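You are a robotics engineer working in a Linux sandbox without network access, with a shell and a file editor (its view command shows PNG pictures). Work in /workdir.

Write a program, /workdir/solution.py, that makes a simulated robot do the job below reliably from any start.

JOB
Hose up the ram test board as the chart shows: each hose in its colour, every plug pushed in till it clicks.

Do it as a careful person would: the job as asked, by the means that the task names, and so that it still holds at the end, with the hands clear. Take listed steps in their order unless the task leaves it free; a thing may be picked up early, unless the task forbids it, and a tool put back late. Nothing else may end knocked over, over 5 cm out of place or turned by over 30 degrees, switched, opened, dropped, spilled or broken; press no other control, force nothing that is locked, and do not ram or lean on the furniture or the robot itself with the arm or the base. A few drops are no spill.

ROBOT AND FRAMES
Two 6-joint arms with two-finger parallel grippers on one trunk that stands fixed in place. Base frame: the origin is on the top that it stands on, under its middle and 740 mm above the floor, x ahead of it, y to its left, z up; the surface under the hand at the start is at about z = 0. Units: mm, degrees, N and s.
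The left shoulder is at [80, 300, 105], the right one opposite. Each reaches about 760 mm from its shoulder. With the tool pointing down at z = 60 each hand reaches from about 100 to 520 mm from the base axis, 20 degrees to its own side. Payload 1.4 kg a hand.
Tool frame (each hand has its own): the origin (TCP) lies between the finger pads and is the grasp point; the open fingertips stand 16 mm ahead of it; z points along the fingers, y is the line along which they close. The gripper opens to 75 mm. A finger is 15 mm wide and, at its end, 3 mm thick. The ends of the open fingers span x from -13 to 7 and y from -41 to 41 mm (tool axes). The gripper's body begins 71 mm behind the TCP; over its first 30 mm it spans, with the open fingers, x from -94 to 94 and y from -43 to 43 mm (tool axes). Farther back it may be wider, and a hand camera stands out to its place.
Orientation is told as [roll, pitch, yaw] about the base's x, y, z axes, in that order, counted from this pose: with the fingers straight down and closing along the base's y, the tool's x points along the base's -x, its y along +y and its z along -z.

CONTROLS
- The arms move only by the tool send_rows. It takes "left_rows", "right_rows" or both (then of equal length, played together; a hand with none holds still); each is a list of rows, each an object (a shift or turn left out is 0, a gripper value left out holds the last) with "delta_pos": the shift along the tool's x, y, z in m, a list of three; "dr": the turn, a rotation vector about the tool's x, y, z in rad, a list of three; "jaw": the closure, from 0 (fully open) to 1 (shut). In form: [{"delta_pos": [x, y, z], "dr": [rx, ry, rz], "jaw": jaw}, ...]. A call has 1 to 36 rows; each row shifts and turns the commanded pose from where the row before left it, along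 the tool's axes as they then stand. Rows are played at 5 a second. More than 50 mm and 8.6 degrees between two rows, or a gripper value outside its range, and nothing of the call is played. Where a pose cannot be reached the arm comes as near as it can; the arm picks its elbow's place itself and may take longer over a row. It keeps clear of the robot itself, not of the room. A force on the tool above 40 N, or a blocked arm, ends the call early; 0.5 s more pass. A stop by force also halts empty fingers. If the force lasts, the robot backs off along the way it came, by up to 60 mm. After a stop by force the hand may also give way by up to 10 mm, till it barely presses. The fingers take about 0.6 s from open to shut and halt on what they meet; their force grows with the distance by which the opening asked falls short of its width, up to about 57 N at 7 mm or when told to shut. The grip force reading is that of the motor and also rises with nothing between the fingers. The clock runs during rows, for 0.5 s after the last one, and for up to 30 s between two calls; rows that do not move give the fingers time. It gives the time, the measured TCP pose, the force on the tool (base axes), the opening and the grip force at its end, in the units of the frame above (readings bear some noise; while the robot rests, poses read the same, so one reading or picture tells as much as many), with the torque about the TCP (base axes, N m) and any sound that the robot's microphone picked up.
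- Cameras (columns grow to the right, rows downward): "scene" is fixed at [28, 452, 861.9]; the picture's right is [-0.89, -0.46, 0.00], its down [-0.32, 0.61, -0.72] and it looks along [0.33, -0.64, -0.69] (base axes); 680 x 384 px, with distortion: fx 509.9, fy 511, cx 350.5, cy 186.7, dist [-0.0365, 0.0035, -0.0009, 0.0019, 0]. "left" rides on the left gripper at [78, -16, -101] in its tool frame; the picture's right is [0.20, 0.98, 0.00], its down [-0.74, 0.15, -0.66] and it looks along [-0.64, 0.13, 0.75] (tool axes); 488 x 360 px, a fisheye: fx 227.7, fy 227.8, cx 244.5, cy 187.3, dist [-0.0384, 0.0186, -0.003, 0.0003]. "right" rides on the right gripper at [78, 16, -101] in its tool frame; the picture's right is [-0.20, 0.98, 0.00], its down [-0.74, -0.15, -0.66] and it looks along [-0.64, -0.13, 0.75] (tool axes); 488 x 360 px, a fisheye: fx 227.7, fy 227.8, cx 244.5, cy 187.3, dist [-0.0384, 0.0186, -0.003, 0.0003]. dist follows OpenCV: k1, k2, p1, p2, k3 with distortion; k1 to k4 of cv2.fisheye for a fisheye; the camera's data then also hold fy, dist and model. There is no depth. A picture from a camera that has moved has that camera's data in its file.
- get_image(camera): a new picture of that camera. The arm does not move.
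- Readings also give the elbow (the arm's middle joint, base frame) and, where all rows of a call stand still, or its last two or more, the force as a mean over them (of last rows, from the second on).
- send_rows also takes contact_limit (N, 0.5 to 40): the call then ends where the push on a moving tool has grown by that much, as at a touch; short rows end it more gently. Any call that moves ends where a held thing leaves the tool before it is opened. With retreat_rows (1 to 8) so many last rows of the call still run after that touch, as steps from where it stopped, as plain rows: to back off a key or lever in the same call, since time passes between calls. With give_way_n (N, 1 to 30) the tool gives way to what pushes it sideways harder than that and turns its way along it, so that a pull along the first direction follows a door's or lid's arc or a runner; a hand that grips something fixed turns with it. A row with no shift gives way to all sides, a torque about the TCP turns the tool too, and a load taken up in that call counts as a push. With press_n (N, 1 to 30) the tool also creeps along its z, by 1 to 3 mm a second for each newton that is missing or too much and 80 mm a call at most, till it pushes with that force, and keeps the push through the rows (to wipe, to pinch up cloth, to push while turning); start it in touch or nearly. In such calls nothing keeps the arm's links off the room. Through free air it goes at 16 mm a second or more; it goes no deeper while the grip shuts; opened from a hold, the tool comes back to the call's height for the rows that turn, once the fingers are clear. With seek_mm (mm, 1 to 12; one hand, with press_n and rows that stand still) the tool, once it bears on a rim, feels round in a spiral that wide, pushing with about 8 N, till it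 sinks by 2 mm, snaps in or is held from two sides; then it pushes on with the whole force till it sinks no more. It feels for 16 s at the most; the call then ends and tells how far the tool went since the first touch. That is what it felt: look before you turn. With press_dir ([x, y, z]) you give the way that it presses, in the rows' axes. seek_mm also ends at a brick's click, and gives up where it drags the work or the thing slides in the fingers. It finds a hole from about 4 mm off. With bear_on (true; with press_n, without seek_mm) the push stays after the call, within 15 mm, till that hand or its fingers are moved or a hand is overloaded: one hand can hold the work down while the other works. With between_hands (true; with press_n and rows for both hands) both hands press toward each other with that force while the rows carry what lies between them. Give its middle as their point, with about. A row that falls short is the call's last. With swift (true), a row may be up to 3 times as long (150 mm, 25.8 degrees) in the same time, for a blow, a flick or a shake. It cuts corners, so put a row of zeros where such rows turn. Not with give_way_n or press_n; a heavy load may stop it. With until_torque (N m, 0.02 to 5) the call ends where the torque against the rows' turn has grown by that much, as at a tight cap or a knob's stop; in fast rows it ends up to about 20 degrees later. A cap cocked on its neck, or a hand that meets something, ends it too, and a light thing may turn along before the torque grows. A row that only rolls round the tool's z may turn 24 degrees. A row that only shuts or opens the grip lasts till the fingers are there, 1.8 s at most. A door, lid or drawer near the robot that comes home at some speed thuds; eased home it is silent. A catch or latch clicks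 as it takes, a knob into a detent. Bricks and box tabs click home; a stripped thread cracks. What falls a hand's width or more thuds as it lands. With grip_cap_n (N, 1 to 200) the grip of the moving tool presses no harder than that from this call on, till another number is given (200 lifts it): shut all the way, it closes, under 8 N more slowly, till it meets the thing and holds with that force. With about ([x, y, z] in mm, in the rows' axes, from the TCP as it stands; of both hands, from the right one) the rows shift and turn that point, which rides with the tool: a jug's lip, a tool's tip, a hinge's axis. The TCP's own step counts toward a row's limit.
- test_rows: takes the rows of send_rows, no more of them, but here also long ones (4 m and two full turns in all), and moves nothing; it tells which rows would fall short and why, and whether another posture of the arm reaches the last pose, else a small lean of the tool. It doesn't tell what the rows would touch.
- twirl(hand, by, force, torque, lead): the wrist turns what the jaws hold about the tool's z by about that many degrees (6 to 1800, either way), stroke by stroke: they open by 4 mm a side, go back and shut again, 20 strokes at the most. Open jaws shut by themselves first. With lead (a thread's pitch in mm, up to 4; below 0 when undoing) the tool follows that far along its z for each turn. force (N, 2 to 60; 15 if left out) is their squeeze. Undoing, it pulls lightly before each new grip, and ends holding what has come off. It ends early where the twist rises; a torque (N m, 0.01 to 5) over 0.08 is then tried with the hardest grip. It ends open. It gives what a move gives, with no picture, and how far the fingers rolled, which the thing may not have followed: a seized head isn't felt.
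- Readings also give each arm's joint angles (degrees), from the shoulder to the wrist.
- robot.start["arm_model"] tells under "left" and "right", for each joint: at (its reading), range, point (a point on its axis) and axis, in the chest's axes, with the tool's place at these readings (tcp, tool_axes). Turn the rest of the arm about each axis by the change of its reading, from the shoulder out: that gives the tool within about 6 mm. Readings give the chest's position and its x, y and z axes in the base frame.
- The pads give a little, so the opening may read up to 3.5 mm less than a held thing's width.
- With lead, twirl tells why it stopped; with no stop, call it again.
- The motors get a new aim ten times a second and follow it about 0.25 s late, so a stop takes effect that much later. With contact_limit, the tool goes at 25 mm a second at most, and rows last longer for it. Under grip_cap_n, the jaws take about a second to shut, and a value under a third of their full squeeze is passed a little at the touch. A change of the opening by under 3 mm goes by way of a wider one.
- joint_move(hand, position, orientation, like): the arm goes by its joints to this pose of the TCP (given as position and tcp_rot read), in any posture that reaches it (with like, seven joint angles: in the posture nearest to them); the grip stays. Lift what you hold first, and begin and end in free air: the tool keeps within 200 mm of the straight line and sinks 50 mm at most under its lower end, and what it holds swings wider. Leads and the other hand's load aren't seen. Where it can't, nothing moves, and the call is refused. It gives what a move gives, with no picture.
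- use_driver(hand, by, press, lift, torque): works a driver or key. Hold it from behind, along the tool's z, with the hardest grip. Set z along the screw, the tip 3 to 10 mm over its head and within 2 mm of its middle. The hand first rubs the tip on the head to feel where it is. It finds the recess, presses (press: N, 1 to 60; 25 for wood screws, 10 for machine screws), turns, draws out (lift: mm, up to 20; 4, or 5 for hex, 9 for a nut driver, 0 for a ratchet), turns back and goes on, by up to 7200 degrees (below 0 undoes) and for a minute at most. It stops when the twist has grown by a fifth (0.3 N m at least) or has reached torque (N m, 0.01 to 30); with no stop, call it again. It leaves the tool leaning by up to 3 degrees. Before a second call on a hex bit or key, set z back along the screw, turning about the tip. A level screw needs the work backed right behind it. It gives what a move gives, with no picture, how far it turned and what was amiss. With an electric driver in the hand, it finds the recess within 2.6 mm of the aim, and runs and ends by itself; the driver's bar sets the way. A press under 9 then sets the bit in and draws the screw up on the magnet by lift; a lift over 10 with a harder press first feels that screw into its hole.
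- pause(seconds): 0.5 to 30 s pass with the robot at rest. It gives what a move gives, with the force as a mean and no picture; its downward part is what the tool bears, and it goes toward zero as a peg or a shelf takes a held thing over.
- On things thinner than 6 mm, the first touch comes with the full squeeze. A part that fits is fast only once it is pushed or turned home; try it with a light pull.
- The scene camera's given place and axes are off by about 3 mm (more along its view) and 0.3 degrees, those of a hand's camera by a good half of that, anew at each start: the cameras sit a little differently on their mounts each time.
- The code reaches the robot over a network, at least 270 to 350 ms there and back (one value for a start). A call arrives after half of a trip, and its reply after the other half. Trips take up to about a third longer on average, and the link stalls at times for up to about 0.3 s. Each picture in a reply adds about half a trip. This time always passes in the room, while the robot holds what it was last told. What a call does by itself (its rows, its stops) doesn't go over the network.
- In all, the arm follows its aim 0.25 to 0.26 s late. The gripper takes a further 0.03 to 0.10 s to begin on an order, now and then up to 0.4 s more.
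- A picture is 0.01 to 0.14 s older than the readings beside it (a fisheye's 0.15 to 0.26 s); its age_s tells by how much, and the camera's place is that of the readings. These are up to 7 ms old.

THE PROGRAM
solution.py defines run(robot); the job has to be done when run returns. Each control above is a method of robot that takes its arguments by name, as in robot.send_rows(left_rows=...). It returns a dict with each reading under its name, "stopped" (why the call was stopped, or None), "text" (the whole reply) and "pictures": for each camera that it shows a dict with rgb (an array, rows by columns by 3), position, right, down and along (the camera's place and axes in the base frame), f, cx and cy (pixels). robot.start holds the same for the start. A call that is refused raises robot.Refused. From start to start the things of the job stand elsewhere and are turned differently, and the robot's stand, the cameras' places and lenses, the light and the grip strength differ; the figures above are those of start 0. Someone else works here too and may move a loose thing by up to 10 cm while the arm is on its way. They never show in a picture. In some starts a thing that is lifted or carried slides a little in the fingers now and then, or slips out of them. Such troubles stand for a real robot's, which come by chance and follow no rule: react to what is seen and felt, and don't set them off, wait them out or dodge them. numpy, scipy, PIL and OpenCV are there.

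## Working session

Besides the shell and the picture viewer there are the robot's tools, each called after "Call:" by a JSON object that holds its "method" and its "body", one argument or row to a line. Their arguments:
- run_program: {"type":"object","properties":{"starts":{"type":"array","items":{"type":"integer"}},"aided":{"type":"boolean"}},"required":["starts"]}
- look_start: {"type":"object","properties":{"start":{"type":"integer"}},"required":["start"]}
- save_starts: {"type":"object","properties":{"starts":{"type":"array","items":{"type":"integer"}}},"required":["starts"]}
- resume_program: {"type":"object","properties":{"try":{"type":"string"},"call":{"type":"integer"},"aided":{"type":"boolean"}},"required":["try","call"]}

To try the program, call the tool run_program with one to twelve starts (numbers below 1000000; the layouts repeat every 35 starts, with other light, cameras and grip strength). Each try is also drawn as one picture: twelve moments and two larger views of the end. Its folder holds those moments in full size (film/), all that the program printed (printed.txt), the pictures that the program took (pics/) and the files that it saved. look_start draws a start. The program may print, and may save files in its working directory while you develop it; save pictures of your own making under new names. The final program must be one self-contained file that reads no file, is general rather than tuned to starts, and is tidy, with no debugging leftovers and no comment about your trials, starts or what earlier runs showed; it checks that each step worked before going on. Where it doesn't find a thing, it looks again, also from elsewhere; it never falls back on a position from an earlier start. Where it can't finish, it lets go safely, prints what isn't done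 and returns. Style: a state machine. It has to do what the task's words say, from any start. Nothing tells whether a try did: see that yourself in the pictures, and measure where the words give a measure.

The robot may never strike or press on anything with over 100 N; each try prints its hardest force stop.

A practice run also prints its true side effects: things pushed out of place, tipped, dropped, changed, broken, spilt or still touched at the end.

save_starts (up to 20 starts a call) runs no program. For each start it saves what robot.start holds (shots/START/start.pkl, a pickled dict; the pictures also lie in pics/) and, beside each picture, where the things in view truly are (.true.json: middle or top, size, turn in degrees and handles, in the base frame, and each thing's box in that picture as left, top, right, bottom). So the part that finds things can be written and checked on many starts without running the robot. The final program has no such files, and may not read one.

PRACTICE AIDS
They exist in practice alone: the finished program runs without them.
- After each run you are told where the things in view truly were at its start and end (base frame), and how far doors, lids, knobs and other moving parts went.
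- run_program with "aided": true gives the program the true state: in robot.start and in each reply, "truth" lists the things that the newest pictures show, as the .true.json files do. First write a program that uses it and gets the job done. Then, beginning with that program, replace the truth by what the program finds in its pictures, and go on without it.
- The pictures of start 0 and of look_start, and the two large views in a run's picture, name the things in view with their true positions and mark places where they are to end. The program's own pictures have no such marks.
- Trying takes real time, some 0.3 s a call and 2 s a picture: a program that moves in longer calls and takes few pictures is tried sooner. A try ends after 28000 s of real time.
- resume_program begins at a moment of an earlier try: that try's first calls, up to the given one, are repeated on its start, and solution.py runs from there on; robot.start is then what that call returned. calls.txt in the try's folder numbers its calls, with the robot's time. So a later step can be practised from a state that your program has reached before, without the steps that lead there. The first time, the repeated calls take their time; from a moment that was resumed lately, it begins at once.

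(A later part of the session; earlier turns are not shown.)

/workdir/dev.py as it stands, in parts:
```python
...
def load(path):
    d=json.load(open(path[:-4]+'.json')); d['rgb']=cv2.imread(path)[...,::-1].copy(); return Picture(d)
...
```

```bash
cd /workdir; cat exp/00_dev.py; cat mk.sh mk_all.sh; cat ed.py
```

```text
import os, time, pickle, re, traceback
np.set_printoptions(precision=1, suppress=True, linewidth=200)
START = int(re.findall(r'start(\d+)', os.getcwd())[-1]) if 'start' in os.getcwd() else 0
LOGF = open('log.txt', 'a'); SPY = None; PICS = {}; T0 = time.time()
def log(*a):
    print(f'[{SPY.n} {SPY.t:.0f}]' if SPY else '', *a, file=LOGF, flush=True)
class Spy:
    def __init__(s, robot):
        global SPY; SPY = s
        s.robot = robot; s.start = robot.start; s.Refused = robot.Refused; s.truth = robot.start.get('truth') or []; s.n = 0; s.t = 0; s.keys = set(robot.start)
    def __getattr__(s, name):
        def call(**kw):
            s.n += 1; r = getattr(s.robot, name)(**kw); s.t = r.get('t') or s.t
            if r.get('truth'): s.truth = r['truth']
            new = {k: r[k] for k in r if k not in s.keys and 'joints allow' not in k and k != 'taken' and 'mean force' not in k and 'stop' not in k and 'first touch' not in k and r[k] != 'snap'}
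            if new or r.get('stopped') and 'seek_mm' not in kw: log('   call', name, (r.get('stopped') or '')[:90], str(new)[:300])
            s.last = r
            return r
        return call
def plugs(colour=''):
    return sorted([t for t in SPY.truth if t['name'].endswith('hose plug') and t['name'].startswith(colour)], key=lambda t: t['centre'][0])
def brief(ps): return [([int(v) for v in t['centre']], int(t['yaw']), t['tilt']) for t in ps]
_look = Rig.look; TAG = ['']
def look(self, hand, reach=12):
    p = _look(self, hand, reach)
    PICS[SPY.n] = dict({k: v for k, v in p.__dict__.items() if k not in ('rgb', 'shares')}, tag=TAG[0], x=self.survey.x.copy(), truth=SPY.truth, mounts=self.survey.mounts)
    p.n = SPY.n; pickle.dump(PICS, open('pics.pkl', 'wb'))
    a = self.arms[hand]
    if p.ports and np.abs(self.survey.wobble / Survey.WOBBLE).max() > 2.5 or TAG[0] == 'calibrate' and not p.ports: log('look', hand, TAG[0], p.ports, self.survey.x[:3], self.survey.wobble if p.ports else '', 'lag', a.joints() - a.aim)
    return p
Rig.look = look
def explain(rig, joints):
    out = []
    for hand, q in joints.items():
        c, r, room, T = arm_balls(hand, q, rig.arms[hand].reading('opening')); o = OTHER[hand]
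        oc, orad, _, _ = arm_balls(o, joints.get(o, rig.arms[o].goal()), rig.arms[o].reading('opening'))
        for name, d in (('hard', rig.room.hard(c[:-2]) - r[:-2]), ('arm', ball_distance(c[:-2], oc, orad) - r[:-2]), ('soft', rig.room.soft(c[:-2]) - r[:-2]), ('own', ball_distance(c[:HAND], c[HAND + NEAR_LINKS + 1:], r[HAND + NEAR_LINKS + 1:]) - r[:HAND])):
            if d.min() < 15: out.append(f'{name} {d.min():.0f}@{d.argmin()}')
        out.append(f'{hand} {q.round()} tcp {T[:3, 3].round()} slack {slack(q):.0f};')
    return ' '.join(out) + f' crowd {rig.crowding(joints):.2f}'
_route = Rig.route
def route(self, goals):
    try: return _route(self, goals)
    except Setback:
        log('NO ROUTE from', explain(self, {h: self.arms[h].goal() for h in goals}), '\n   to', explain(self, goals))
        import sys; L = sys.exc_info()[2].tb_next.tb_frame.f_locals
        for i, j in zip(L['way'], L['way'][1:]):
            ln = L['line'](i, j); t = L['tight'](ln, 0); log('   edge', i, j, int(L['costs'][i, j]), int(L['lengths'][i, j]), explain(self, dict(zip(L['hands'], ln[t.argmax()]))))
        raise
Rig.route = route

JOB = None
def parts_of(job): return dict(job=job, rig=job.rig, survey=job.survey, room=job.room, left=job.arms['left'], right=job.arms['right'])
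def snapshot(job, name):
    D = {k: {a: v for a, v in o.__dict__.items() if a not in ('rig', 'arms', 'survey', 'room', 'robot')} for k, o in parts_of(job).items()}
    D['rig']['state'] = {k: v for k, v in job.rig.state.items() if k != 'pictures'}
    pickle.dump((name, D, SPY.t, SPY.truth), open(f'snap_{SPY.n}.pkl', 'wb'))
def restore(robot, run, n):
    name, D, t, truth = pickle.load(open(f'/workdir/runs/{run}/snap_{n}.pkl', 'rb'))
    robot.start = pickle.load(open('/workdir/shots/0/start.pkl', 'rb')); job = Job(robot); robot.keys |= set(robot.start); robot.n = n; robot.t = t; robot.truth = truth
    for k, o in parts_of(job).items(): o.__dict__.update(D[k])
    first = [getattr(job, name)]; decide = job.decide
    def once(): return first.pop() if first else decide()
    once.__name__ = 'decide'; job.decide = once
    return job
def main(robot, limit=1e9, patience=6, resume=None):
    global JOB, PATIENCE, LIMIT
    robot = Spy(robot); job = JOB = restore(robot, *resume) if resume else Job(robot)
    PATIENCE = patience; LIMIT = limit + robot.t
    try: job.run()
    except TimeoutError: pass
    except Exception: log(traceback.format_exc())
    log('END left', len(job.hoses), 'real', round(time.time() - T0), 'cpu', round(time.process_time()))
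def traced(name):
    f = getattr(Job, name)
    def g(self, *a, **k):
        TAG[0] = name; t = time.process_time()
        if name not in ('plan', 'find_board', 'calibrate'): snapshot(self, name)
        if name not in ('search', 'plan'): log('STATE', name, self.hoses[0] if self.hoses else '', self.holders(), self.rig.anchor or '')
        try: return f(self, *a, **k)
        except (Setback, SPY.Refused) as e: log('  SETBACK', name, str(e)[:150], 'line', [fr.lineno for fr in traceback.extract_tb(e.__traceback__)][1:], [fr.name for fr in traceback.extract_tb(e.__traceback__)][2:]); raise
    g.__name__ = name; setattr(Job, name, g)
for _n in 'find_board calibrate plan search pick show hand_over let_go plug_first plug_second lay_down finish'.split(): traced(_n)
def near_truth(plug):
    c = along(plug, 21); ps = plugs()
    if not ps: return ''
    t = min(ps, key=lambda t: norm(c - t['centre'])); return f"truth {t['name'][:5]} {np.array(t['centre']) - c} tilt {t['tilt']} yaw {t['yaw']}"
_inspect = Job.inspect
def inspect(self, hand, guess, radius):
    log('  inspect', hand, along(guess, 21), f'hd {heading(guess[:3, 2]):.0f}')
    try: plug, pictures = _inspect(self, hand, guess, radius)
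    except Setback: log('  lost; truth', brief(plugs(self.colour))); raise
    log('  found', along(plug, 21), 'off', along(plug, 21) - along(guess, 21), f'hd {heading(plug[:3, 2]):.0f} tilt {np.degrees(np.arccos(plug[2, 2])):.0f} scores', [round(float(score_of([p], self.colour, plug)), 2) for p in pictures], near_truth(plug))
    for p in pictures: PICS[p.n]['plug'] = plug
    if self.rig.dangling: P = self.held(); log(f'  held {P[:3, 3]} x_z {P[2, 0]:.2f} rise {np.degrees(np.arcsin(P[2, 2])):.0f} drift', (plug[:3, 3] - hanging(P)[0]) @ about(2, heading(leaning(P))))
    return plug, pictures
Job.inspect = inspect
_refine = refine
def refine(pictures, colour, plug, level=False):
    out = _refine(pictures, colour, plug, level)
    if len(pictures) == 4 or len(pictures) == 1 and TAG[0] == 'pick': PICS[pictures[-1].n]['plug'] = out; log('  exact', along(out, 21) - along(plug, 21), f'{np.degrees(norm(out[:3, 2] - plug[:3, 2])):.1f}', [round(float(score_of([p], colour, out)), 2) for p in pictures])
    return out
_take = Job.take
def take(self, hand, plug, pictures, tool, opening):
    try: _take(self, hand, plug, pictures, tool, opening)
    finally:
        a = self.arms[hand]; T = a.tool()
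        log('  take', hand, 'op', a.reading('opening'), f'hd {heading(T[:3, 1]) - 90:.0f}', '' if a.grip is None else f'slant {slant_of(a.grip):.0f} at {along(a.grip, BITE)} tipz {apply(T, [[-13, 0, 16], [7, 0, 16]])[:, 2].min():.1f} crowd {self.rig.crowding({hand: a.goal()}, reaching=True):.2f}')
        if a.grip is not None and len(self.holders()) == 2:
            o = self.arms[OTHER[hand]]; P = o.tool() @ o.grip; log(f'  twist {110 * self.twist_cost(o.hand, P, heading(T[:3, 2])) ** .5:.0f} holder at {P[:3, 3]} rise {np.degrees(np.arcsin(P[2, 2])):.0f} hd {heading(P[:3, 2]):.0f}')
Job.take = take
_press = Arm.press
def press(self, direction, force, radius):
    T0 = self.tool(); port = JOB.survey.port(JOB.port_for(self.hand)); P0 = T0 @ self.grip; crowd = self.rig.crowding({self.hand: self.goal()})
    ok = _press(self, direction, force, radius); P = self.tool() @ self.grip; hd = heading(T0[:3, 2])
    log('  press', self.hand, JOB.port_for(self.hand), 'SNAP' if ok else 'no', f'hd {hd:.0f} crowd {crowd:.2f} from', (P0[:3, 3] - port) @ about(2, hd), 'to', (P[:3, 3] - port) @ about(2, hd), 'turned', rotvec(T0[:3, :3].T @ self.tool()[:3, :3]), 'op', self.reading('opening'), [v for k, v in SPY.last.items() if 'first touch' in k], (SPY.last.get('stopped') or '').split('): ')[-1][:28])
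    return ok
Arm.press = press

_choose = Rig.choose
def choose(self, poses, cost, limit=0.7, **options):
    out = _choose(self, poses, cost, limit, **options)
    import sys; who = sys._getframe(1).f_code.co_name
    if out[0] is None and who in ('plug_first', 'meeting', 'hand_over', 'hoist', 'view', 'rest') + WATCH:
        if not len(cost): log('  NO CANDIDATES', who); return out
        J = {h: inverse(h, T if T.ndim == 4 else T[:, None]) for h, T in poses.items()}; sl = np.min([slack(q).min(1) for q in J.values()], 0); ok = np.flatnonzero(sl > 10 - 8 * limit)[:1500]
        if not len(ok): log('  NO CHOICE', who, 'best slack', sl.max().round(1), {h: q[sl.argmax()][slack(q[sl.argmax()]).argmin()] for h, q in J.items()}); return out
        t = self.crowding({h: q[ok] for h, q in J.items()}, **options); i = t.max(1).argmin()
        log('  NO CHOICE', who, len(ok), t[i].round(2).tolist(), explain(self, {h: q[ok[i], t[i].argmax()] for h, q in J.items()}))
    return out
Rig.choose = choose; WATCH = ()

_play = Rig.play; DQ = []
def play(self, paths, opening=None, **options):
    n = {h: len(a.barred) for h, a in self.arms.items()}
    try: _play(self, paths, opening, **options)
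    except Setback:
        for h in paths:
            if len(self.arms[h].barred) > n[h] or 'force' in (SPY.last.get('stopped') or '') or 'block' in (SPY.last.get('stopped') or ''):
                log('   CUT', explain(self, {h: self.arms[h].goal()}), 'path', paths[h][::max(len(paths[h]) // 4, 1)].round().tolist(), 'other', self.arms[OTHER[h]].goal(), 'F', self.arms[h].reading('force'))
        raise
    for h in paths: a = self.arms[h]; DQ.append((h, a.joints(), a.aim, a.reading('force'), a.reading('moment')))
    pickle.dump(DQ, open('dq.pkl', 'wb'))
    if SPY.t > LIMIT: raise TimeoutError
Rig.play = play; LIMIT = 1e9
#!/bin/bash
cd /workdir; cat lib/*.py exp/00_dev.py exp/$1.py > solution.py; python3 -c "import ast;ast.parse(open('solution.py').read())"
#!/bin/bash
cd /workdir; echo "$@" | tr ' ' '\n' | OMP_NUM_THREADS=1 OPENBLAS_NUM_THREADS=1 xargs -P2 -I{} sh -c 'python3 mock.py {} > /tmp/mock{}.out 2>&1'
for s in "$@"; do echo "$s: $(grep -h 'hoses known' /tmp/mock$s.out) $(grep -E 'STATE' /tmp/mock_start$s/log.txt | grep -v -E 'calibrate|find_board' | awk '{print $4}' | sed 's/hand_over/H/;s/pick/p/;s/plug_first/1/;s/plug_second/2/;s/let_go/LG/;s/lay_down/LD/;s/finish/F/' | tr -d '\n') $(tail -1 /tmp/mock_start$s/log.txt)"; grep SETBACK /tmp/mock_start$s/log.txt | cut -d' ' -f5- | cut -c1-110| sort | uniq -c; done
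def sub(path, old, new, count=1):
    path='/workdir/'+path; s=open(path).read(); assert old in s, (path, old); open(path,'w').write(s.replace(old,new,count))
def swap(path, start, end, new):
    path='/workdir/'+path; s=open(path).read(); a=s.index(start); b=s.index(end,a) if end else len(s); open(path,'w').write(s[:a]+new+s[b:])
```

```bash
cd /workdir; cat mock.py mock_extra.py; cat /tmp/v1.py; cat q19.py
```

```text
"""Kinematic mock: no pictures, the survey learns the true board at once."""
import sys,os,pickle,json,glob,runpy,numpy as np
st=int(sys.argv[1]); os.makedirs(f'/tmp/mock_start{st}',exist_ok=True); os.chdir(f'/tmp/mock_start{st}')
if os.path.exists('log.txt'): os.remove('log.txt')
G={}; exec(compile(open("/workdir/solution.py").read(),"/workdir/solution.py","exec"),G); globals().update({k:v for k,v in G.items() if not k.startswith('__')})
BOARDS={**{k:(230,-120) for k in(7,34)},28:(228,-166),29:(242,-22),8:(284,-169),26:(284,-169),0:(385,-270),30:(385,-270),6:(385,-215),33:(385,-215),18:(340,-226),**{k:(383,-70) for k in(4,21,24,32)},31:(380,-120),**{k:(338,-122) for k in(16,17,25)},1:(336,-166)}
B=BOARDS.get(st%35,(385,30))
class Mock:
    class Refused(Exception): pass
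    def __init__(s):
        s.start=pickle.load(open(f'/workdir/shots/{st%35}/start.pkl','rb')); s.t=0
        s.start['truth']=list({(t['name'],tuple(t['centre'])):t for f in glob.glob(f'/workdir/shots/{st%35}/pics/*.true.json') for t in json.load(open(f))['things']}.values())
        s.T={h:forward(h,np.delete(s.start[h+'_joint angles'],2)) for h in SIDE}; s.o={h:75 for h in SIDE}
        s.M={h:inv(s.T[h])@Picture(s.start['pictures'][h]).T for h in SIDE}
    def rep(s):
        r=dict(s.start,t=round(s.t,1),stopped=None,text='',pictures={})
        for h in SIDE: r[h+'_joint angles']=np.insert(inverse(h,s.T[h]),2,0).tolist(); r[h+'_opening']=s.o[h]; r[h+'_position']=s.T[h][:3,3].tolist()
        return r
    def send_rows(s,**kw):
        for h in SIDE:
            rows=kw.get(h+'_rows',[]); assert len(rows)<=36
            for r in rows:
                d=np.array(r.get('delta_pos',[0,0,0]))*1000; a=np.degrees(r.get('dr',[0,0,0])); assert norm(d)<50 and norm(a)<8.6,(d,a)
                s.T[h]=nudged(s.T[h],np.r_[a,d])
                if slack(inverse(h,s.T[h]))<-2: log('LIMIT',h,inverse(h,s.T[h]))
                if 'jaw' in r: assert 0<=r['jaw']<=1; s.o[h]=max(75*(1-r['jaw']),14.9)
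            n=len(rows) or locals().get('n',0)
        s.t+=.8+.2*n; r=s.rep()
        if 'seek_mm' in kw: r['heard']='snap'
        return r
    def pause(s,seconds): s.t+=seconds; return s.rep()
    def get_image(s,camera):
        p=dict(s.start['pictures'][camera]); s.t+=.4
        if camera in SIDE:
            T=s.T[camera]@s.M[camera]; p.update(position=T[:3,3],right=T[:3,0],down=T[:3,1],along=T[:3,2],rgb=p['rgb']*0+100)
        return dict(stopped=None,pictures={camera:p},truth=s.start['truth'])
def learn(self,hand,q,picture,free,reach):
    picture.T=self.camera(hand,q); uv=picture.project(PORT_POINTS[free]+[*B,0]); n=int(((uv[:,1]>5)&(uv[:,1]<150)&(abs(uv[:,0]-244)<190)).sum())
    if n<(7 if reach>100 else 3): return 0
    self.x[:2]=B; return n
Survey.wobble=0; Survey.learn=learn
if os.path.exists('/workdir/mock_extra.py'): exec(open('/workdir/mock_extra.py').read())
m=Mock(); run(m); print('mock ok',st,round(m.t))
# oracle world for the kinematic mock
W={'loose':[], 'free':None}
for t in {tuple(t['centre']):t for t in Mock().start['truth'] if t['name'].endswith('air hose')}.values():
    c=np.array(t['corners'],float); i,j=np.unravel_index(norm(c[:,None]-c).argmax(),(4,4)); ax=unit((c[j]-c[i])*[1,1,0])
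    if not any(h[0]==t['name'].split()[0] and norm(h[1][0][:3,3]+h[1][1][:3,3]-c[i]-c[j])<25 for h in W['loose']):
        W['loose'].append((t['name'].split()[0],[plug_pose(c[i]*[1,1,0]+7.5*UP-11*ax,ax),plug_pose(c[j]*[1,1,0]+7.5*UP+11*ax,-ax)]))
def world(colour):
    J=G['JOB']; out=[p for c,ps in W['loose'] if c==colour for p in ps]
    if J.rig.dangling: a=J.arms[J.rig.dangling]; out.append(pose(np.eye(3),hanging(a.tool()@a.grip,np.array([30,-45,15]))[0]))
    if W['free'] is not None and colour==J.colour: out.append(W['free'])
    return out
def find_plugs(pictures,colour,points,axes,count,level=False):
    return [(0.9,p) for p in world(colour) if len(points) and norm((points-along(p,31))[:,:2 if len(pictures)==1 else 3]).min()<6]
G['find_plugs']=find_plugs; G['_refine']=lambda pictures,colour,plug,level=False: plug; G['score_of']=lambda *a: 0.9; G['clutter']=lambda *a: 0
_t=G['_take']
def _take(self,hand,plug,*a):
    _t(self,hand,plug,*a); W['loose']=[h for h in W['loose'] if min(norm(p[:3,3]-plug[:3,3]) for p in h[1])>1]; W['free']=None
G['_take']=_take
_ld=Job.lay_down
def lay_down(self):
    r=_ld(self); W['free']=self.leads[-1][1]; return r
Job.lay_down=lay_down
G['shares']=lambda rgb:None; G['pickle']=type('P',(),{'dump':staticmethod(lambda *a:None)}); G['PATIENCE']=5
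if len(W['loose'])!=5: print('hoses known',[h[0] for h in W['loose']])
def shares(rgb):
    def behind(image):
        return cv2.morphologyEx(cv2.blur(image, (3, 3)), cv2.MORPH_CLOSE, cv2.getStructuringElement(cv2.MORPH_ELLIPSE, (35, 35)))
    r, g, b = rgb.astype(np.float32).transpose(2, 0, 1)
    top, warmth = np.maximum(np.maximum(r, g), b) + 1, (r - b) / (r + b + 20)
    ground = np.clip(behind(warmth), -0.2, 0.27)
    orange = np.clip(((r - g) / (r + g + 20) - 0.15) / 0.14, 0, 1)
    blue = np.clip(((ground - warmth) / (ground + 0.5) - 0.31) / 0.31, 0, 1)
    dark = np.clip((np.log(np.minimum(behind(top), 170) / top) - 0.2) / 0.4, 0, 1)
    black = dark * np.clip((0.245 - warmth) / 0.09, 0, 1) * (1 - cv2.dilate(np.maximum(blue, orange), np.ones((3, 3))))
    metal = np.clip((0.26 - np.abs(warmth)) / 0.13, 0, 1) * np.clip((top - 65) / 35, 0, 1)
    return {'orange': orange, 'blue': blue, 'black': black, 'metal': metal, 'shade': -np.log(np.minimum(top, 190) + 10)}
def features(picture, colour, centres, axes):
    side = unit(np.cross(axes, picture.T[:3, 3] - centres))
    frames = np.stack([axes, side, np.cross(side, axes)], 1)
    points = centres[:, None] + PATCH_POINTS @ frames
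    own = picture.sample(points, picture.shares[colour]) @ PATCH_MEANS
    contrast = own[:, ::2] - own[:, 1::2]
    metal = picture.sample(centres[:, None] + METAL_POINTS @ frames, picture.shares['metal']).mean(1)
    steep = np.clip(2 * axes[:, 2] - 0.4, 0, 1)
    if colour == 'black':
        shade = picture.sample(points, picture.shares['shade']) @ PATCH_MEANS
        step = shade[:, ::2] - shade[:, 1::2]
        contrast = 1.35 * step / (np.abs(step) + [0.3, 0.3, 0.2, 0.2, 0.25]) * own[:, [0, 2, 8]].mean(1, keepdims=True)
    return np.column_stack([contrast, np.maximum(np.minimum(metal / 0.5, 1), 0.7 * steep)])
from dev import *
import time
import dev; exec(open(sys.argv[1]).read(),dev.__dict__); from dev import *
G=pickle.load(open('groups2.pkl','rb')); rows=[]; E={k:[] for k in 'shpa'}
for g in G:
    ps=[]
    for d in g['pics'][:2]:
        p=Picture.__new__(Picture); p.__dict__.update(d); p.shares=shares(p.rgb*p.gain); ps.append(p)
    hang=g['tag']!='pick'; ax=UP if hang else unit(toward(g['hd'])+(0.7*UP if g['anchor'] else 0)); centre=g['guess']+10*ax; radius={'show':150,'hand_over':50,'pick':45}[g['tag']]
    steps=np.arange(-radius,radius+1,2.6+radius/100); pts=centre+np.stack(np.meshgrid(steps,steps,steps[np.abs(steps)<90]),-1).reshape(-1,3); pts=pts[(pts[:,2]>0)&(norm(pts-centre)<radius)]
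    room=room_of(ps[0]); F=[(s,p) for s,p in find_plugs(ps,g['colour'],pts,DIRECTIONS[DIRECTIONS@ax>.65],3) if not hang or room.hard(along(p,31))>12]
    tr=[(s,p) for s,p in F if norm(along(p,21)-g['c'])<13]; fa=[s for s,p in F if norm(along(p,21)-g['c'])>=13]
    kind=g['tag'][0] if not g['anchor'] else 'a'
    E[kind]+=[along(tr[0][1],21)-g['c']] if tr else []
    rows.append((kind,tr[0][0] if tr else 0,max(fa,default=0),abs(np.degrees(np.arccos(tr[0][1][2,2]))-g['tilt']) if tr else np.nan,(along(tr[0][1],21)-g['c'])[2] if tr else np.nan,f"{g['run']}/{g['start']}:{ps[0].n}"))
for k in 'shpa':
    R=[r for r in rows if r[0]==k]; a=np.array([r[1:5] for r in R])
    print(k,len(R),'true q',np.percentile(a[:,0],[0,10,25,50]),'false q',np.percentile(a[:,1],[50,90,100]),'tilt err',np.nanpercentile(a[:,2],[50,90]),'err',np.mean(E[k],0),np.std(E[k],0),np.abs(E[k]).max().round(1),'bad',[(r[5],round(float(r[1]),2),round(float(r[2]),2)) for r in R if r[1]<r[2]+.05 or r[1]<.5])
```

```bash
cd /workdir; for s in 44 38 45; do ls runs/015_start$s 2>/dev/null | head -3; done; ls -d runs/015*; grep -h -A14 PORT runs/015_start44/log.txt | cut -c1-200 | head -60; grep -h -E "push|unload" runs/015_start*/log.txt | cut -c1-170 | head -50
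```

```text
calls.txt
dq.pkl
film
runs/015_start44
runs/015_start56
[78 255] PORT P right hd 65 give [ 0.   3.6  3.5 11.   0.9 -0. ] [321.9  98.5  43. ]
[83 267]   hover  [-1.   0.8  6.2] lean [ 0.9 -0.1] F [-2.4  1.1 -1.2] op 13.1  truth [329.0, 81.0, 69.0] tilt 4
[85 270]   touch  [0.2 0.6 1.5] lean [0.6 0.1] F [-3.6  0.4  2.5] op 13.1  truth [329.0, 82.0, 65.0] tilt 4
[87 278]   spiral [ 3.8  1.  -0.8] lean [ 0.1 -0.2] F [ 1.9 -0.9  0.8] op 13.1  truth [331.0, 86.0, 63.0] tilt 3
[88 282]   push  6 [ 3.1  0.4 -3.8] lean [-0.2  0.2] F [0.  0.  5.1] op 13.1 
[89 286]    call send_rows stopped in row 12 (right hand): the arm was blocked; the commanded pose is now the measure {}
[89 286]    CUT hard 11@15 right [ 54.  13. 121. -10.  81.  -6.] tcp [319.  95.  66.] slack 54; crowd 0.00 path [[54.0, 16.0, 123.0, -1.0, 81.0, -6.0], [54.0, 16.0, 125.0, 2.0, 82.0, -6.0], [54.0, 17.
[89 286]   SETBACK plug_first a move was cut short line [1408, 1638, 1616, 1598, 816] ['push_in', 'bear', 'play', 'play']
[89 286] STATE plug_first ('black', 'OUT', 'P') ['left', 'right'] 
[90 291] PORT P right hd 60 give [ 0.   3.6  3.5 11.1  0.3 -0. ] [321.9  98.5  43. ]
[95 302]   hover  [-3.1 -1.3  4. ] lean [2.1 0.5] F [-1.7  0.3 -1.1] op 13.1  truth [329.0, 79.0, 67.0] tilt 5
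[97 305]   touch  [-0.4 -1.4  0.8] lean [1.3 0.8] F [-1.8  0.3  2.9] op 13.1  truth [331.0, 81.0, 65.0] tilt 4
[99 314]   spiral [ 3.9  1.2 -0.5] lean [0.4 0.2] F [ 2.6 -0.8  0.5] op 13.1  truth [331.0, 86.0, 63.0] tilt 3
[100 318]   push  6 [ 2.9  0.3 -4.1] lean [0.4 0.6] F [ 0.6 -0.8  6.6] op 13.1 
[101 322]    call send_rows stopped in row 12 (right hand): the arm was blocked; the commanded pose is now the measure {}
[101 322]    CUT hard 10@0 right [ 56.  13. 121. -10.  87.  -2.] tcp [319.  96.  66.] slack 54; crowd 0.00 path [[55.0, 16.0, 122.0, -1.0, 86.0, -3.0], [56.0, 16.0, 124.0, 2.0, 87.0, -2.0], [56.0, 17.
[101 322]   SETBACK plug_first a move was cut short line [1408, 1638, 1616, 1598, 816] ['push_in', 'bear', 'play', 'play']
[101 322] STATE plug_first ('black', 'OUT', 'P') ['left', 'right'] 
[102 326] PORT P right hd 65 give [ 0.   3.6  3.5 11.   0.9 -0. ] [321.9  98.5  43. ]
[107 338]   hover  [-3.9  0.7  2.6] lean [2.1 0.3] F [-0.6  0.5 -0.6] op 13.1  truth [327.0, 79.0, 66.0] tilt 5
[109 341]   touch  [-0.   0.4  1.1] lean [1.1 0.7] F [-1.3  0.   3.2] op 13.1  truth [329.0, 82.0, 65.0] tilt 4
[111 350]   spiral [ 4.1  0.1 -0.1] lean [0.2 0.3] F [ 3.   0.2 -0.3] op 13.1  truth [330.0, 86.0, 63.0] tilt 3
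[112 354]   push  6 [ 2.9 -0.1 -4.1] lean [0.2 0.5] F [-0.3  0.3  6.9] op 13.1 
[113 357]    call send_rows stopped in row 12 (right hand): the arm was blocked; the commanded pose is now the measure {}
[113 357]    CUT hard 10@15 right [ 54.  13. 120. -10.  81.  -6.] tcp [319.  95.  65.] slack 55; crowd 0.00 path [[54.0, 16.0, 122.0, -1.0, 81.0, -6.0], [54.0, 16.0, 124.0, 2.0, 82.0, -6.0], [54.0, 17
[113 357]   SETBACK plug_first a move was cut short line [1408, 1638, 1616, 1598, 816] ['push_in', 'bear', 'play', 'play']
[113 357] STATE plug_first ('black', 'OUT', 'P') ['left', 'right'] 
[114 362] PORT P right hd 65 give [ 0.   3.6  3.5 11.   0.9 -0. ] [321.9  98.5  43. ]
[119 374]   hover  [-2.3  0.5  5.1] lean [1.9 0.5] F [0.  0.2 0.1] op 13.1  truth [329.0, 80.0, 68.0] tilt 5
[121 377]   touch  [-0.5 -0.7  1. ] lean [1.5 0.6] F [-0.1  0.   3.9] op 13.1  truth [330.0, 81.0, 65.0] tilt 4
[123 385]   spiral [ 4.2  0.4 -0.5] lean [0.4 0.5] F [0.2 0.8 0.1] op 13.1  truth [330.0, 86.0, 63.0] tilt 3
[124 389]   push  6 [ 2.9 -0.7 -4.1] lean [0.6 0.6] F [ 1.1 -0.7  5.4] op 13.1 
[125 393]    call send_rows stopped in row 12 (right hand): the arm was blocked; the commanded pose is now the measure {}
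[125 393]    CUT hard 10@0 right [ 54.  13. 120.  -9.  81.  -6.] tcp [319.  95.  66.] slack 55; crowd 0.00 path [[54.0, 16.0, 122.0, -1.0, 81.0, -6.0], [54.0, 16.0, 124.0, 3.0, 82.0, -6.0], [54.0, 17.
[125 393]   SETBACK plug_first a move was cut short line [1408, 1638, 1616, 1598, 816] ['push_in', 'bear', 'play', 'play']
[125 393] STATE plug_first ('black', 'OUT', 'P') ['left', 'right'] 
[126 398] PORT P right hd 65 give [ 0.   3.6  3.5 11.   0.9 -0. ] [321.9  98.5  43. ]
[131 410]   hover  [-1.7 -0.5  4. ] lean [1.8 0.5] F [1.7 0.1 0.3] op 13.1  truth [330.0, 80.0, 67.0] tilt 5
[133 413]   touch  [-1.  -1.9  1. ] lean [1.4 0.7] F [-1.6  0.4  3.5] op 13.1  truth [331.0, 81.0, 65.0] tilt 4
[135 421]   spiral [ 4.   0.2 -1.2] lean [0.5 0.1] F [-0.9 -0.3  0.9] op 13.1  truth [331.0, 86.0, 62.0] tilt 3
[136 425]   push  6 [ 3.2 -0.6 -4.1] lean [0.6 0.4] F [0.3 1.2 6.9] op 13.1 
[137 429]    call send_rows stopped in row 12 (right hand): the arm was blocked; the commanded pose is now the measure {}
[137 429]    CUT hard 10@15 right [ 54.  13. 120. -10.  81.  -6.] tcp [320.  95.  66.] slack 55; crowd 0.00 path [[54.0, 16.0, 122.0, -1.0, 81.0, -6.0], [54.0, 16.0, 124.0, 2.0, 82.0, -6.0], [54.0, 17
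[137 429]   SETBACK plug_first a move was cut short line [1408, 1638, 1616, 1598, 816] ['push_in', 'bear', 'play', 'play']
[137 429] STATE plug_first ('black', 'OUT', 'P') ['left', 'right'] 
[138 434] PORT P right hd 65 give [ 0.   3.6  3.5 11.   0.9 -0. ] [321.9  98.5  43. ]
[143 445]   hover  [-1.9 -1.7  4. ] lean [1.9 0.4] F [-1.5  0.6 -1.3] op 13.1  truth [330.0, 80.0, 67.0] tilt 5
[145 448]   touch  [-0.5 -0.7  0.9] lean [1.5 0.6] F [-1.1  0.2  5.1] op 13.1  truth [331.0, 81.0, 65.0] tilt 4
[147 457]   spiral [ 1.2 -1.5  0.4] lean [1.2 0.6] F [-1.5  0.6  2. ] op 13.1  truth [332.0, 83.0, 65.0] tilt 4
[148 461]   push  6 [ 0.6 -1.7 -1.3] lean [1.  0.6] F [-0.  -0.9  8.3] op 13.1 
[149 464]   push 10 [-1.1 -2.4 -3. ] lean [1.1 0.8] F [-2.7 -0.5 12.8] op 13.1 
[150 468]    call send_rows stopped in row 12 (right hand): the arm was blocked; the commanded pose is now the measure {}
[150 468]    CUT right [ 54.  12. 120. -11.  82.  -6.] tcp [324.  96.  76.] slack 55; crowd 0.00 path [[54.0, 17.0, 123.0, 4.0, 82.0, -6.0], [54.0, 18.0, 125.0, 7.0, 82.0, -6.0], [54.0, 18.0, 124.0, 7
[150 468]   SETBACK plug_first a move was cut short line [1408, 1638, 1616, 1598, 816] ['push_in', 'bear', 'play', 'play']
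[150 468] STATE finish ('black', 'OUT', 'P') ['left', 'right'] 
[156 484] END left 5 real 865 cpu 25
[88 282]   push  6 [ 3.1  0.4 -3.8] lean [-0.2  0.2] F [0.  0.  5.1] op 13.1 
[89 286]   SETBACK plug_first a move was cut short line [1408, 1638, 1616, 1598, 816] ['push_in', 'bear', 'play', 'play']
[100 318]   push  6 [ 2.9  0.3 -4.1] lean [0.4 0.6] F [ 0.6 -0.8  6.6] op 13.1 
[101 322]   SETBACK plug_first a move was cut short line [1408, 1638, 1616, 1598, 816] ['push_in', 'bear', 'play', 'play']
[112 354]   push  6 [ 2.9 -0.1 -4.1] lean [0.2 0.5] F [-0.3  0.3  6.9] op 13.1 
[113 357]   SETBACK plug_first a move was cut short line [1408, 1638, 1616, 1598, 816] ['push_in', 'bear', 'play', 'play']
[124 389]   push  6 [ 2.9 -0.7 -4.1] lean [0.6 0.6] F [ 1.1 -0.7  5.4] op 13.1 
[125 393]   SETBACK plug_first a move was cut short line [1408, 1638, 1616, 1598, 816] ['push_in', 'bear', 'play', 'play']
[136 425]   push  6 [ 3.2 -0.6 -4.1] lean [0.6 0.4] F [0.3 1.2 6.9] op 13.1 
[137 429]   SETBACK plug_first a move was cut short line [1408, 1638, 1616, 1598, 816] ['push_in', 'bear', 'play', 'play']
[148 461]   push  6 [ 0.6 -1.7 -1.3] lean [1.  0.6] F [-0.  -0.9  8.3] op 13.1 
[149 464]   push 10 [-1.1 -2.4 -3. ] lean [1.1 0.8] F [-2.7 -0.5 12.8] op 13.1 
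[150 468]   SETBACK plug_first a move was cut short line [1408, 1638, 1616, 1598, 816] ['push_in', 'bear', 'play', 'play']
[83 282]   push  6 [-2.3  1.1 -5.7] lean [ 0.9 -0.5] F [-0.8  0.3  7.5] op 15.0 
[85 286]   push 10 [ -3.2   2.9 -11.3] lean [ 1.5 -0.9] F [-0.1 -0.5  9. ] op 15.0 snap truth [330.0, -15.0, 56.0] tilt 1
[86 289]   unload [-0.7  0.9 -7.9] lean [ 0.8 -0.4] F [-2.2  1.4  0.1] op 15.0 
[101 329]   push  6 [-0.3  1.4 -4.9] lean [ 0.2 -0.5] F [-5.1 -0.6  9.1] op 15.1 
[102 333]   SETBACK plug_second a move was cut short line [1416, 1638, 1616, 1598, 816] ['push_in', 'bear', 'play', 'play']
[113 366]   push  6 [-1.3  1.2 -4.9] lean [ 1.  -1.7] F [-2.9  1.2  9.4] op 15.1 
[114 370]   SETBACK plug_second a move was cut short line [1416, 1638, 1616, 1598, 816] ['push_in', 'bear', 'play', 'play']
[125 402]   push  6 [-1.3  1.6 -5. ] lean [ 1.1 -1.8] F [-3.7 -0.4 10.5] op 15.1 
[126 406]   SETBACK plug_second a move was cut short line [1416, 1638, 1616, 1598, 816] ['push_in', 'bear', 'play', 'play']
[137 438]   push  6 [-1.6  1.8 -4.4] lean [ 1.1 -1.6] F [-1.8 -0.7  8.7] op 15.1 
[138 442]   SETBACK plug_second a move was cut short line [1416, 1638, 1616, 1598, 816] ['push_in', 'bear', 'play', 'play']
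[149 474]   push  6 [-2.1  1.5 -4.8] lean [ 1.5 -1.7] F [-2.  -0.2  9.3] op 15.1 
[150 478]   SETBACK plug_second a move was cut short line [1416, 1638, 1616, 1598, 816] ['push_in', 'bear', 'play', 'play']
[161 511]   push  6 [-2.6  2.1 -5.3] lean [ 1.2 -1.7] F [-2.1  0.5  8.5] op 15.1 
[162 514]   SETBACK plug_second a move was cut short line [1416, 1638, 1616, 1598, 816] ['push_in', 'bear', 'play', 'play']
```

```bash
cd /workdir; cat > q30.py <<'E'
import pickle,glob,numpy as np
np.set_printoptions(precision=2,suppress=True,linewidth=200)
for d in sorted(glob.glob('runs/013_start*'))[:12]:
    D=pickle.load(open(d+'/dq.pkl','rb'))
    L=np.array([j-a for h,j,a,f,m in D[4:26]])
    print(d,np.median(L,0),L.std(0))
E
python3 q30.py; cat dev.py | head -80; ls -d runs/013*
```

```text
runs/013_start35 [ 0.03  0.21 -0.08  0.04  0.06 -0.03] [0.16 0.23 0.34 0.23 0.18 0.16]
runs/013_start39 [ 0.06 -0.01  0.14  0.13 -0.03 -0.03] [0.18 0.31 0.27 0.26 0.22 0.2 ]
runs/013_start40 [-0.02  0.07  0.14  0.04  0.05 -0.16] [0.2  0.39 0.52 0.28 0.2  0.21]
runs/013_start41 [ 0.   -0.04  0.29 -0.14 -0.02 -0.07] [0.12 0.27 0.27 0.21 0.24 0.22]
runs/013_start42 [0.06 0.03 0.02 0.02 0.05 0.02] [0.23 0.31 0.32 0.23 0.17 0.28]
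runs/013_start43 [-0.04 -0.03  0.03  0.06 -0.08 -0.04] [0.2  0.3  0.37 0.27 0.22 0.19]
runs/013_start44 [ 0.04 -0.06  0.16 -0.06 -0.02 -0.02] [0.14 0.36 0.33 0.26 0.15 0.22]
runs/013_start45 [ 0.09  0.11 -0.11  0.06  0.04  0.  ] [0.17 0.35 0.38 0.3  0.27 0.23]
runs/013_start47 [ 0.07  0.08  0.08 -0.02 -0.02  0.03] [0.17 0.29 0.32 0.3  0.19 0.21]
runs/013_start51 [-0.06 -0.03  0.09 -0.02 -0.05 -0.19] [0.17 0.29 0.36 0.3  0.21 0.31]
runs/013_start56 [ 0.08  0.09 -0.27  0.24 -0.1  -0.13] [0.19 0.27 0.38 0.33 0.27 0.25]
runs/013_start64 [-0.01 -0.06  0.03  0.12 -0.06 -0.25] [0.22 0.24 0.29 0.27 0.28 0.21]
import json,glob,os,pickle,sys
for f in sorted(glob.glob('/workdir/lib/*.py')): exec(compile(open(f).read(),f,'exec'))
np.set_printoptions(precision=2,suppress=True,linewidth=200)
def load(path):
    d=json.load(open(path[:-4]+'.json')); d['rgb']=cv2.imread(path)[...,::-1].copy(); return Picture(d)
def rundir(run,start=None): return glob.glob(f'/workdir/runs/{run:03d}_start{"*" if start is None else start}')[0]
def pic(run,start,n):
    return load([f for f in glob.glob(rundir(run,start)+'/pics/*.png') if int(os.path.basename(f).split('_')[0])==n][0])
def save(im,name='a',s=1):
    im=np.clip(im,0,255).astype(np.uint8)
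    if s!=1: im=cv2.resize(im,None,fx=s,fy=s,interpolation=cv2.INTER_CUBIC)
    cv2.imwrite(f'/workdir/view/{name}.png',im[...,::-1] if im.ndim==3 else im)
BOARDS={**{k:(230,-120) for k in(7,34)},28:(228,-166),29:(242,-22),8:(284,-169),26:(284,-169),0:(385,-270),30:(385,-270),6:(385,-215),33:(385,-215),18:(340,-226),**{k:(383,-70) for k in(4,21,24,32)},31:(380,-120),**{k:(338,-122) for k in(16,17,25)},1:(336,-166)}
def board_of(s): return BOARDS.get(s%35,(385,30))
def shots(run,start,tag=None):
    d=rundir(run,start); out=[]; woods={h:[] for h in SIDE}
    fs=sorted(glob.glob(d+'/pics/*.png'),key=lambda f:int(os.path.basename(f).split('_')[0]))[3:]
    for (n,a),f in zip(pickle.load(open(d+'/pics.pkl','rb')).items(),[f for f in fs if 'scene' not in f]):
        p=Picture.__new__(Picture); p.__dict__.update(a); p.n=n; p.rgb=cv2.imread(f)[...,::-1].copy(); out.append(p)
        w=wood_colour(p.rgb); woods[p.hand]+=[w] if w is not None else []; p.gain=WOOD/np.median(woods[p.hand] or [WOOD],0)
    out=[p for p in out if not tag or p.tag.startswith(tag)]
    for p in out: p.shares=shares(p.rgb*p.gain)
    return out

def draw(im,p,plug,col=(0,255,0),k=1,off=(0,0)):
    a=plug[:3,2]; side=unit(np.cross(a,p.T[:3,3]-plug[:3,3]))
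    prof=[(0,2.2),(10,2.2),(10,7.2),(22,7.2),(22,6.5),(38,6.5),(42,3),(65,3)]; pts=[along(plug,s)+u*side for s,u in prof]+[along(plug,s)-u*side for s,u in prof[::-1]]
    cv2.polylines(im,[(((p.project(np.array(pts))-off+.5)*k-.5)*16).astype(np.int32)],True,col,1,cv2.LINE_AA,4)
def crop(p,plug,half=30,k=4,more=()):
    c=p.project(along(plug,30)).round().astype(int); im=cv2.getRectSubPix(p.rgb,(2*half+1,2*half+1),tuple(map(float,c))); im=cv2.resize(im,None,fx=k,fy=k,interpolation=cv2.INTER_CUBIC)
    draw(im,p,plug,k=k,off=c-half)
    for m in more: draw(im,p,m,(255,0,255),k=k,off=c-half)
    return im
def sheet(ims,cols,name='a'):
    ims=list(ims)+[ims[0]*0]*(-len(ims)%cols); save(np.vstack([np.hstack(ims[i:i+cols]) for i in range(0,len(ims),cols)]),name)
def label(im,t): cv2.putText(im,t,(3,14),0,.45,(255,255,0),1,cv2.LINE_AA); return im

def room_of(p):
    S=Survey(p.mounts); S.x=p.x; R=Room(S); R.board_found(); return R
def to_truth(p,s): return np.eye(4)
runs/013_start35
runs/013_start39
runs/013_start40
runs/013_start41
runs/013_start42
runs/013_start43
runs/013_start44
runs/013_start45
runs/013_start47
runs/013_start51
runs/013_start56
runs/013_start64
```

```bash
cd /workdir; echo "" > /tmp/v0.py; (time python3 q19.py /tmp/v0.py) > /tmp/o0.txt 2>&1 & (time python3 q19.py /tmp/v1.py) > /tmp/o1.txt 2>&1; wait; cat /tmp/o0.txt /tmp/o1.txt; grep -h "drift" runs/01[0-3]*/log.txt | sed 's/.*rise/rise/' | head -60 | tr '\n' ';'
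```

```text
s 34 true q [0.   0.   0.52 0.62] false q [0.45 0.54 0.58] tilt err [ 1.29 10.31] err [0.41 0.48 0.65] [2.11 3.04 2.36] 9.7 bad [('13/42:59', 0.0, 0.43), ('13/44:117', 0.45, 0.0), ('13/44:128', 0.0, 0.58), ('13/44:146', 0.0, 0.41), ('13/47:61', 0.0, 0.46), ('13/47:72', 0.56, 0.51), ('13/47:159', 0.0, 0.51), ('13/56:158', 0.44, 0.33), ('13/56:169', 0.0, 0.55), ('13/64:67', 0.51, 0.5)]
h 22 true q [0.5  0.6  0.66 0.74] false q [0.43 0.54 0.55] tilt err [0.81 6.4 ] err [-0.01  0.54  1.52] [1.31 2.4  2.39] 9.2 bad [('13/45:80', 0.5, 0.44)]
p 19 true q [0.71 0.79 0.85 0.89] false q [0.   0.42 0.47] tilt err [1.74 3.16] err [-1.93 -0.16  0.34] [1.42 1.05 3.1 ] 5.5 bad []
a 9 true q [0.   0.41 0.54 0.74] false q [0.38 0.5  0.54] tilt err [1.99 9.05] err [-1.17 -0.01  1.12] [1.38 2.62 3.27] 8.9 bad [('13/35:184', 0.0, 0.4), ('13/41:177', 0.51, 0.49)]

real	2m35.792s
user	2m12.178s
sys	0m15.305s
s 34 true q [0.   0.   0.68 0.81] false q [0.63 0.7  0.73] tilt err [1.48 5.59] err [0.51 0.33 0.95] [2.19 2.84 2.32] 9.2 bad [('13/42:59', 0.0, 0.0), ('13/44:128', 0.0, 0.73), ('13/44:146', 0.0, 0.62), ('13/44:168', 0.7, 0.67), ('13/47:61', 0.7, 0.66), ('13/47:92', 0.68, 0.65), ('13/47:159', 0.0, 0.69), ('13/47:182', 0.0, 0.7), ('13/56:169', 0.0, 0.6)]
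h 22 true q [0.   0.79 0.89 0.91] false q [0.5  0.76 0.79] tilt err [1.35 3.61] err [-0.13  0.39  1.31] [1.33 1.92 1.8 ] 5.4 bad [('13/45:80', 0.0, 0.74), ('13/47:99', 0.78, 0.76)]
p 19 true q [0.73 0.78 0.84 0.89] false q [0.35 0.51 0.55] tilt err [1.58 6.8 ] err [-1.64 -0.08  0.24] [1.6  1.03 2.91] 5.5 bad []
a 9 true q [0.   0.43 0.64 0.78] false q [0.38 0.56 0.67] tilt err [ 2.93 26.8 ] err [-0.89  0.5   1.94] [2.11 3.08 3.4 ] 9.7 bad [('13/35:184', 0.0, 0.53)]

real	3m26.049s
user	3m37.441s
sys	0m24.238s
rise 64 drift [-2.2 38.7 13.8];rise 64 drift [ 3.  35.6 17. ];rise 72 drift [-24.5  81.9  15.8];rise 72 drift [-31.1  81.1  11. ];rise 66 drift [-3.8 43.7 14.5];rise 65 drift [-8.6 46.1 11.6];rise 65 drift [  0.3 -45.7  11.9];rise 66 drift [  0.7 -45.8  10.1];rise 34 drift [12.5 20.4 12.5];rise 34 drift [12.9 22.6 14.4];rise 20 drift [  2.3 -16.5  -0.4];rise 20 drift [  8.9 -16.3   5.2];rise 28 drift [-61.8  29.4  18.6];rise 28 drift [-56.5  32.5  16.6];rise 53 drift [ 11.6 -33.8   8.9];rise 53 drift [ 14.4 -32.2  10.4];rise 48 drift [ 42.4 -21.1  79.7];rise 60 drift [-3.  40.9 34.3];rise 60 drift [-11.9  63.1   8.5];rise 34 drift [-27.2  40.3  21.4];rise 34 drift [-26.2  42.4  20.3];rise -48 drift [ -3.3 -30.   -4.8];rise -48 drift [ -9.5 -34.   -6. ];rise 42 drift [-84.3 -64.   57.9];rise 42 drift [-95.2 -66.4  57.5];rise 47 drift [-83.8 -27.1  40.2];rise 47 drift [-82.7 -21.6  35.4];rise 10 drift [-85.4  -7.4  19.3];rise 70 drift [-5.3 47.1 23.9];rise 69 drift [-6.2 47.  22.4];rise 50 drift [  6.8 -31.6  18.6];rise 50 drift [  7.5 -32.9  15.6];rise 10 drift [11.  25.6  5.7];rise 10 drift [11.4 38.4 -5.4];rise -14 drift [ 7.  15.  -1.9];rise -14 drift [11.4 32.2 -6.2];rise 21 drift [-44.3  31.4   5.8];rise 21 drift [-44.5  39.2   6.1];rise -9 drift [ 10.9 -33.2   0.4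];rise -9 drift [ 12.  -35.5  -2.2];rise 78 drift [-53.1 -66.   16.5];rise 78 drift [-57.7 -74.6  13.9];
```

```bash
cd /workdir; sed 's/0.7 \* steep/0.0 * steep/' /tmp/v1.py > /tmp/v2.py; sed 's/0.7 \* steep/0.35 * steep/; s/\[0.3, 0.3, 0.2, 0.2, 0.25\]/[0.45, 0.45, 0.25, 0.25, 0.45]/; s/1.35 \*/1.45 */' /tmp/v1.py > /tmp/v3.py; export OMP_NUM_THREADS=1 OPENBLAS_NUM_THREADS=1; (python3 q19.py /tmp/v2.py) > /tmp/o2.txt 2>&1 & (python3 q19.py /tmp/v3.py) > /tmp/o3.txt 2>&1; wait; cat /tmp/o2.txt /tmp/o3.txt
```

```text
s 34 true q [0.   0.   0.68 0.79] false q [0.62 0.66 0.7 ] tilt err [1.72 7.9 ] err [0.5  0.48 1.11] [2.15 2.98 2.31] 9.6 bad [('13/42:59', 0.0, 0.6), ('13/44:128', 0.0, 0.66), ('13/44:146', 0.0, 0.62), ('13/47:61', 0.57, 0.65), ('13/47:92', 0.67, 0.65), ('13/47:159', 0.0, 0.69), ('13/56:158', 0.44, 0.33), ('13/56:169', 0.0, 0.55)]
h 22 true q [0.   0.73 0.79 0.87] false q [0.48 0.72 0.79] tilt err [1.3 4.3] err [0.09 0.67 1.82] [1.29 2.05 1.69] 6.1 bad [('13/45:80', 0.0, 0.69)]
p 19 true q [0.73 0.78 0.84 0.89] false q [0.3  0.49 0.55] tilt err [1.58 6.8 ] err [-1.64 -0.08  0.24] [1.6  1.03 2.91] 5.5 bad []
a 9 true q [0.   0.43 0.62 0.78] false q [0.35 0.57 0.67] tilt err [ 2.9  26.91] err [-0.88  0.44  2.02] [2.11 3.14 3.36] 9.8 bad [('13/35:184', 0.0, 0.55), ('13/41:177', 0.53, 0.52)]
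s 34 true q [0.   0.   0.65 0.75] false q [0.56 0.62 0.66] tilt err [1.56 7.52] err [0.3  0.37 1.03] [1.94 2.99 2.3 ] 9.7 bad [('13/42:59', 0.0, 0.55), ('13/44:128', 0.0, 0.63), ('13/44:146', 0.0, 0.54), ('13/47:61', 0.61, 0.58), ('13/47:92', 0.63, 0.59), ('13/47:159', 0.0, 0.62), ('13/56:158', 0.48, 0.37), ('13/56:169', 0.0, 0.56)]
h 22 true q [0.   0.73 0.8  0.84] false q [0.43 0.67 0.72] tilt err [1.23 3.18] err [0.02 0.54 1.45] [1.24 1.93 1.81] 5.4 bad [('13/45:80', 0.0, 0.65)]
p 19 true q [0.66 0.72 0.78 0.83] false q [0.29 0.42 0.48] tilt err [1.59 6.66] err [-1.67 -0.08  0.28] [1.58 1.03 2.9 ] 5.5 bad []
a 9 true q [0.   0.41 0.57 0.73] false q [0.32 0.54 0.62] tilt err [ 2.9 25.6] err [-1.    0.41  1.88] [2.17 3.03 3.09] 8.8 bad [('13/35:184', 0.0, 0.52)]
```

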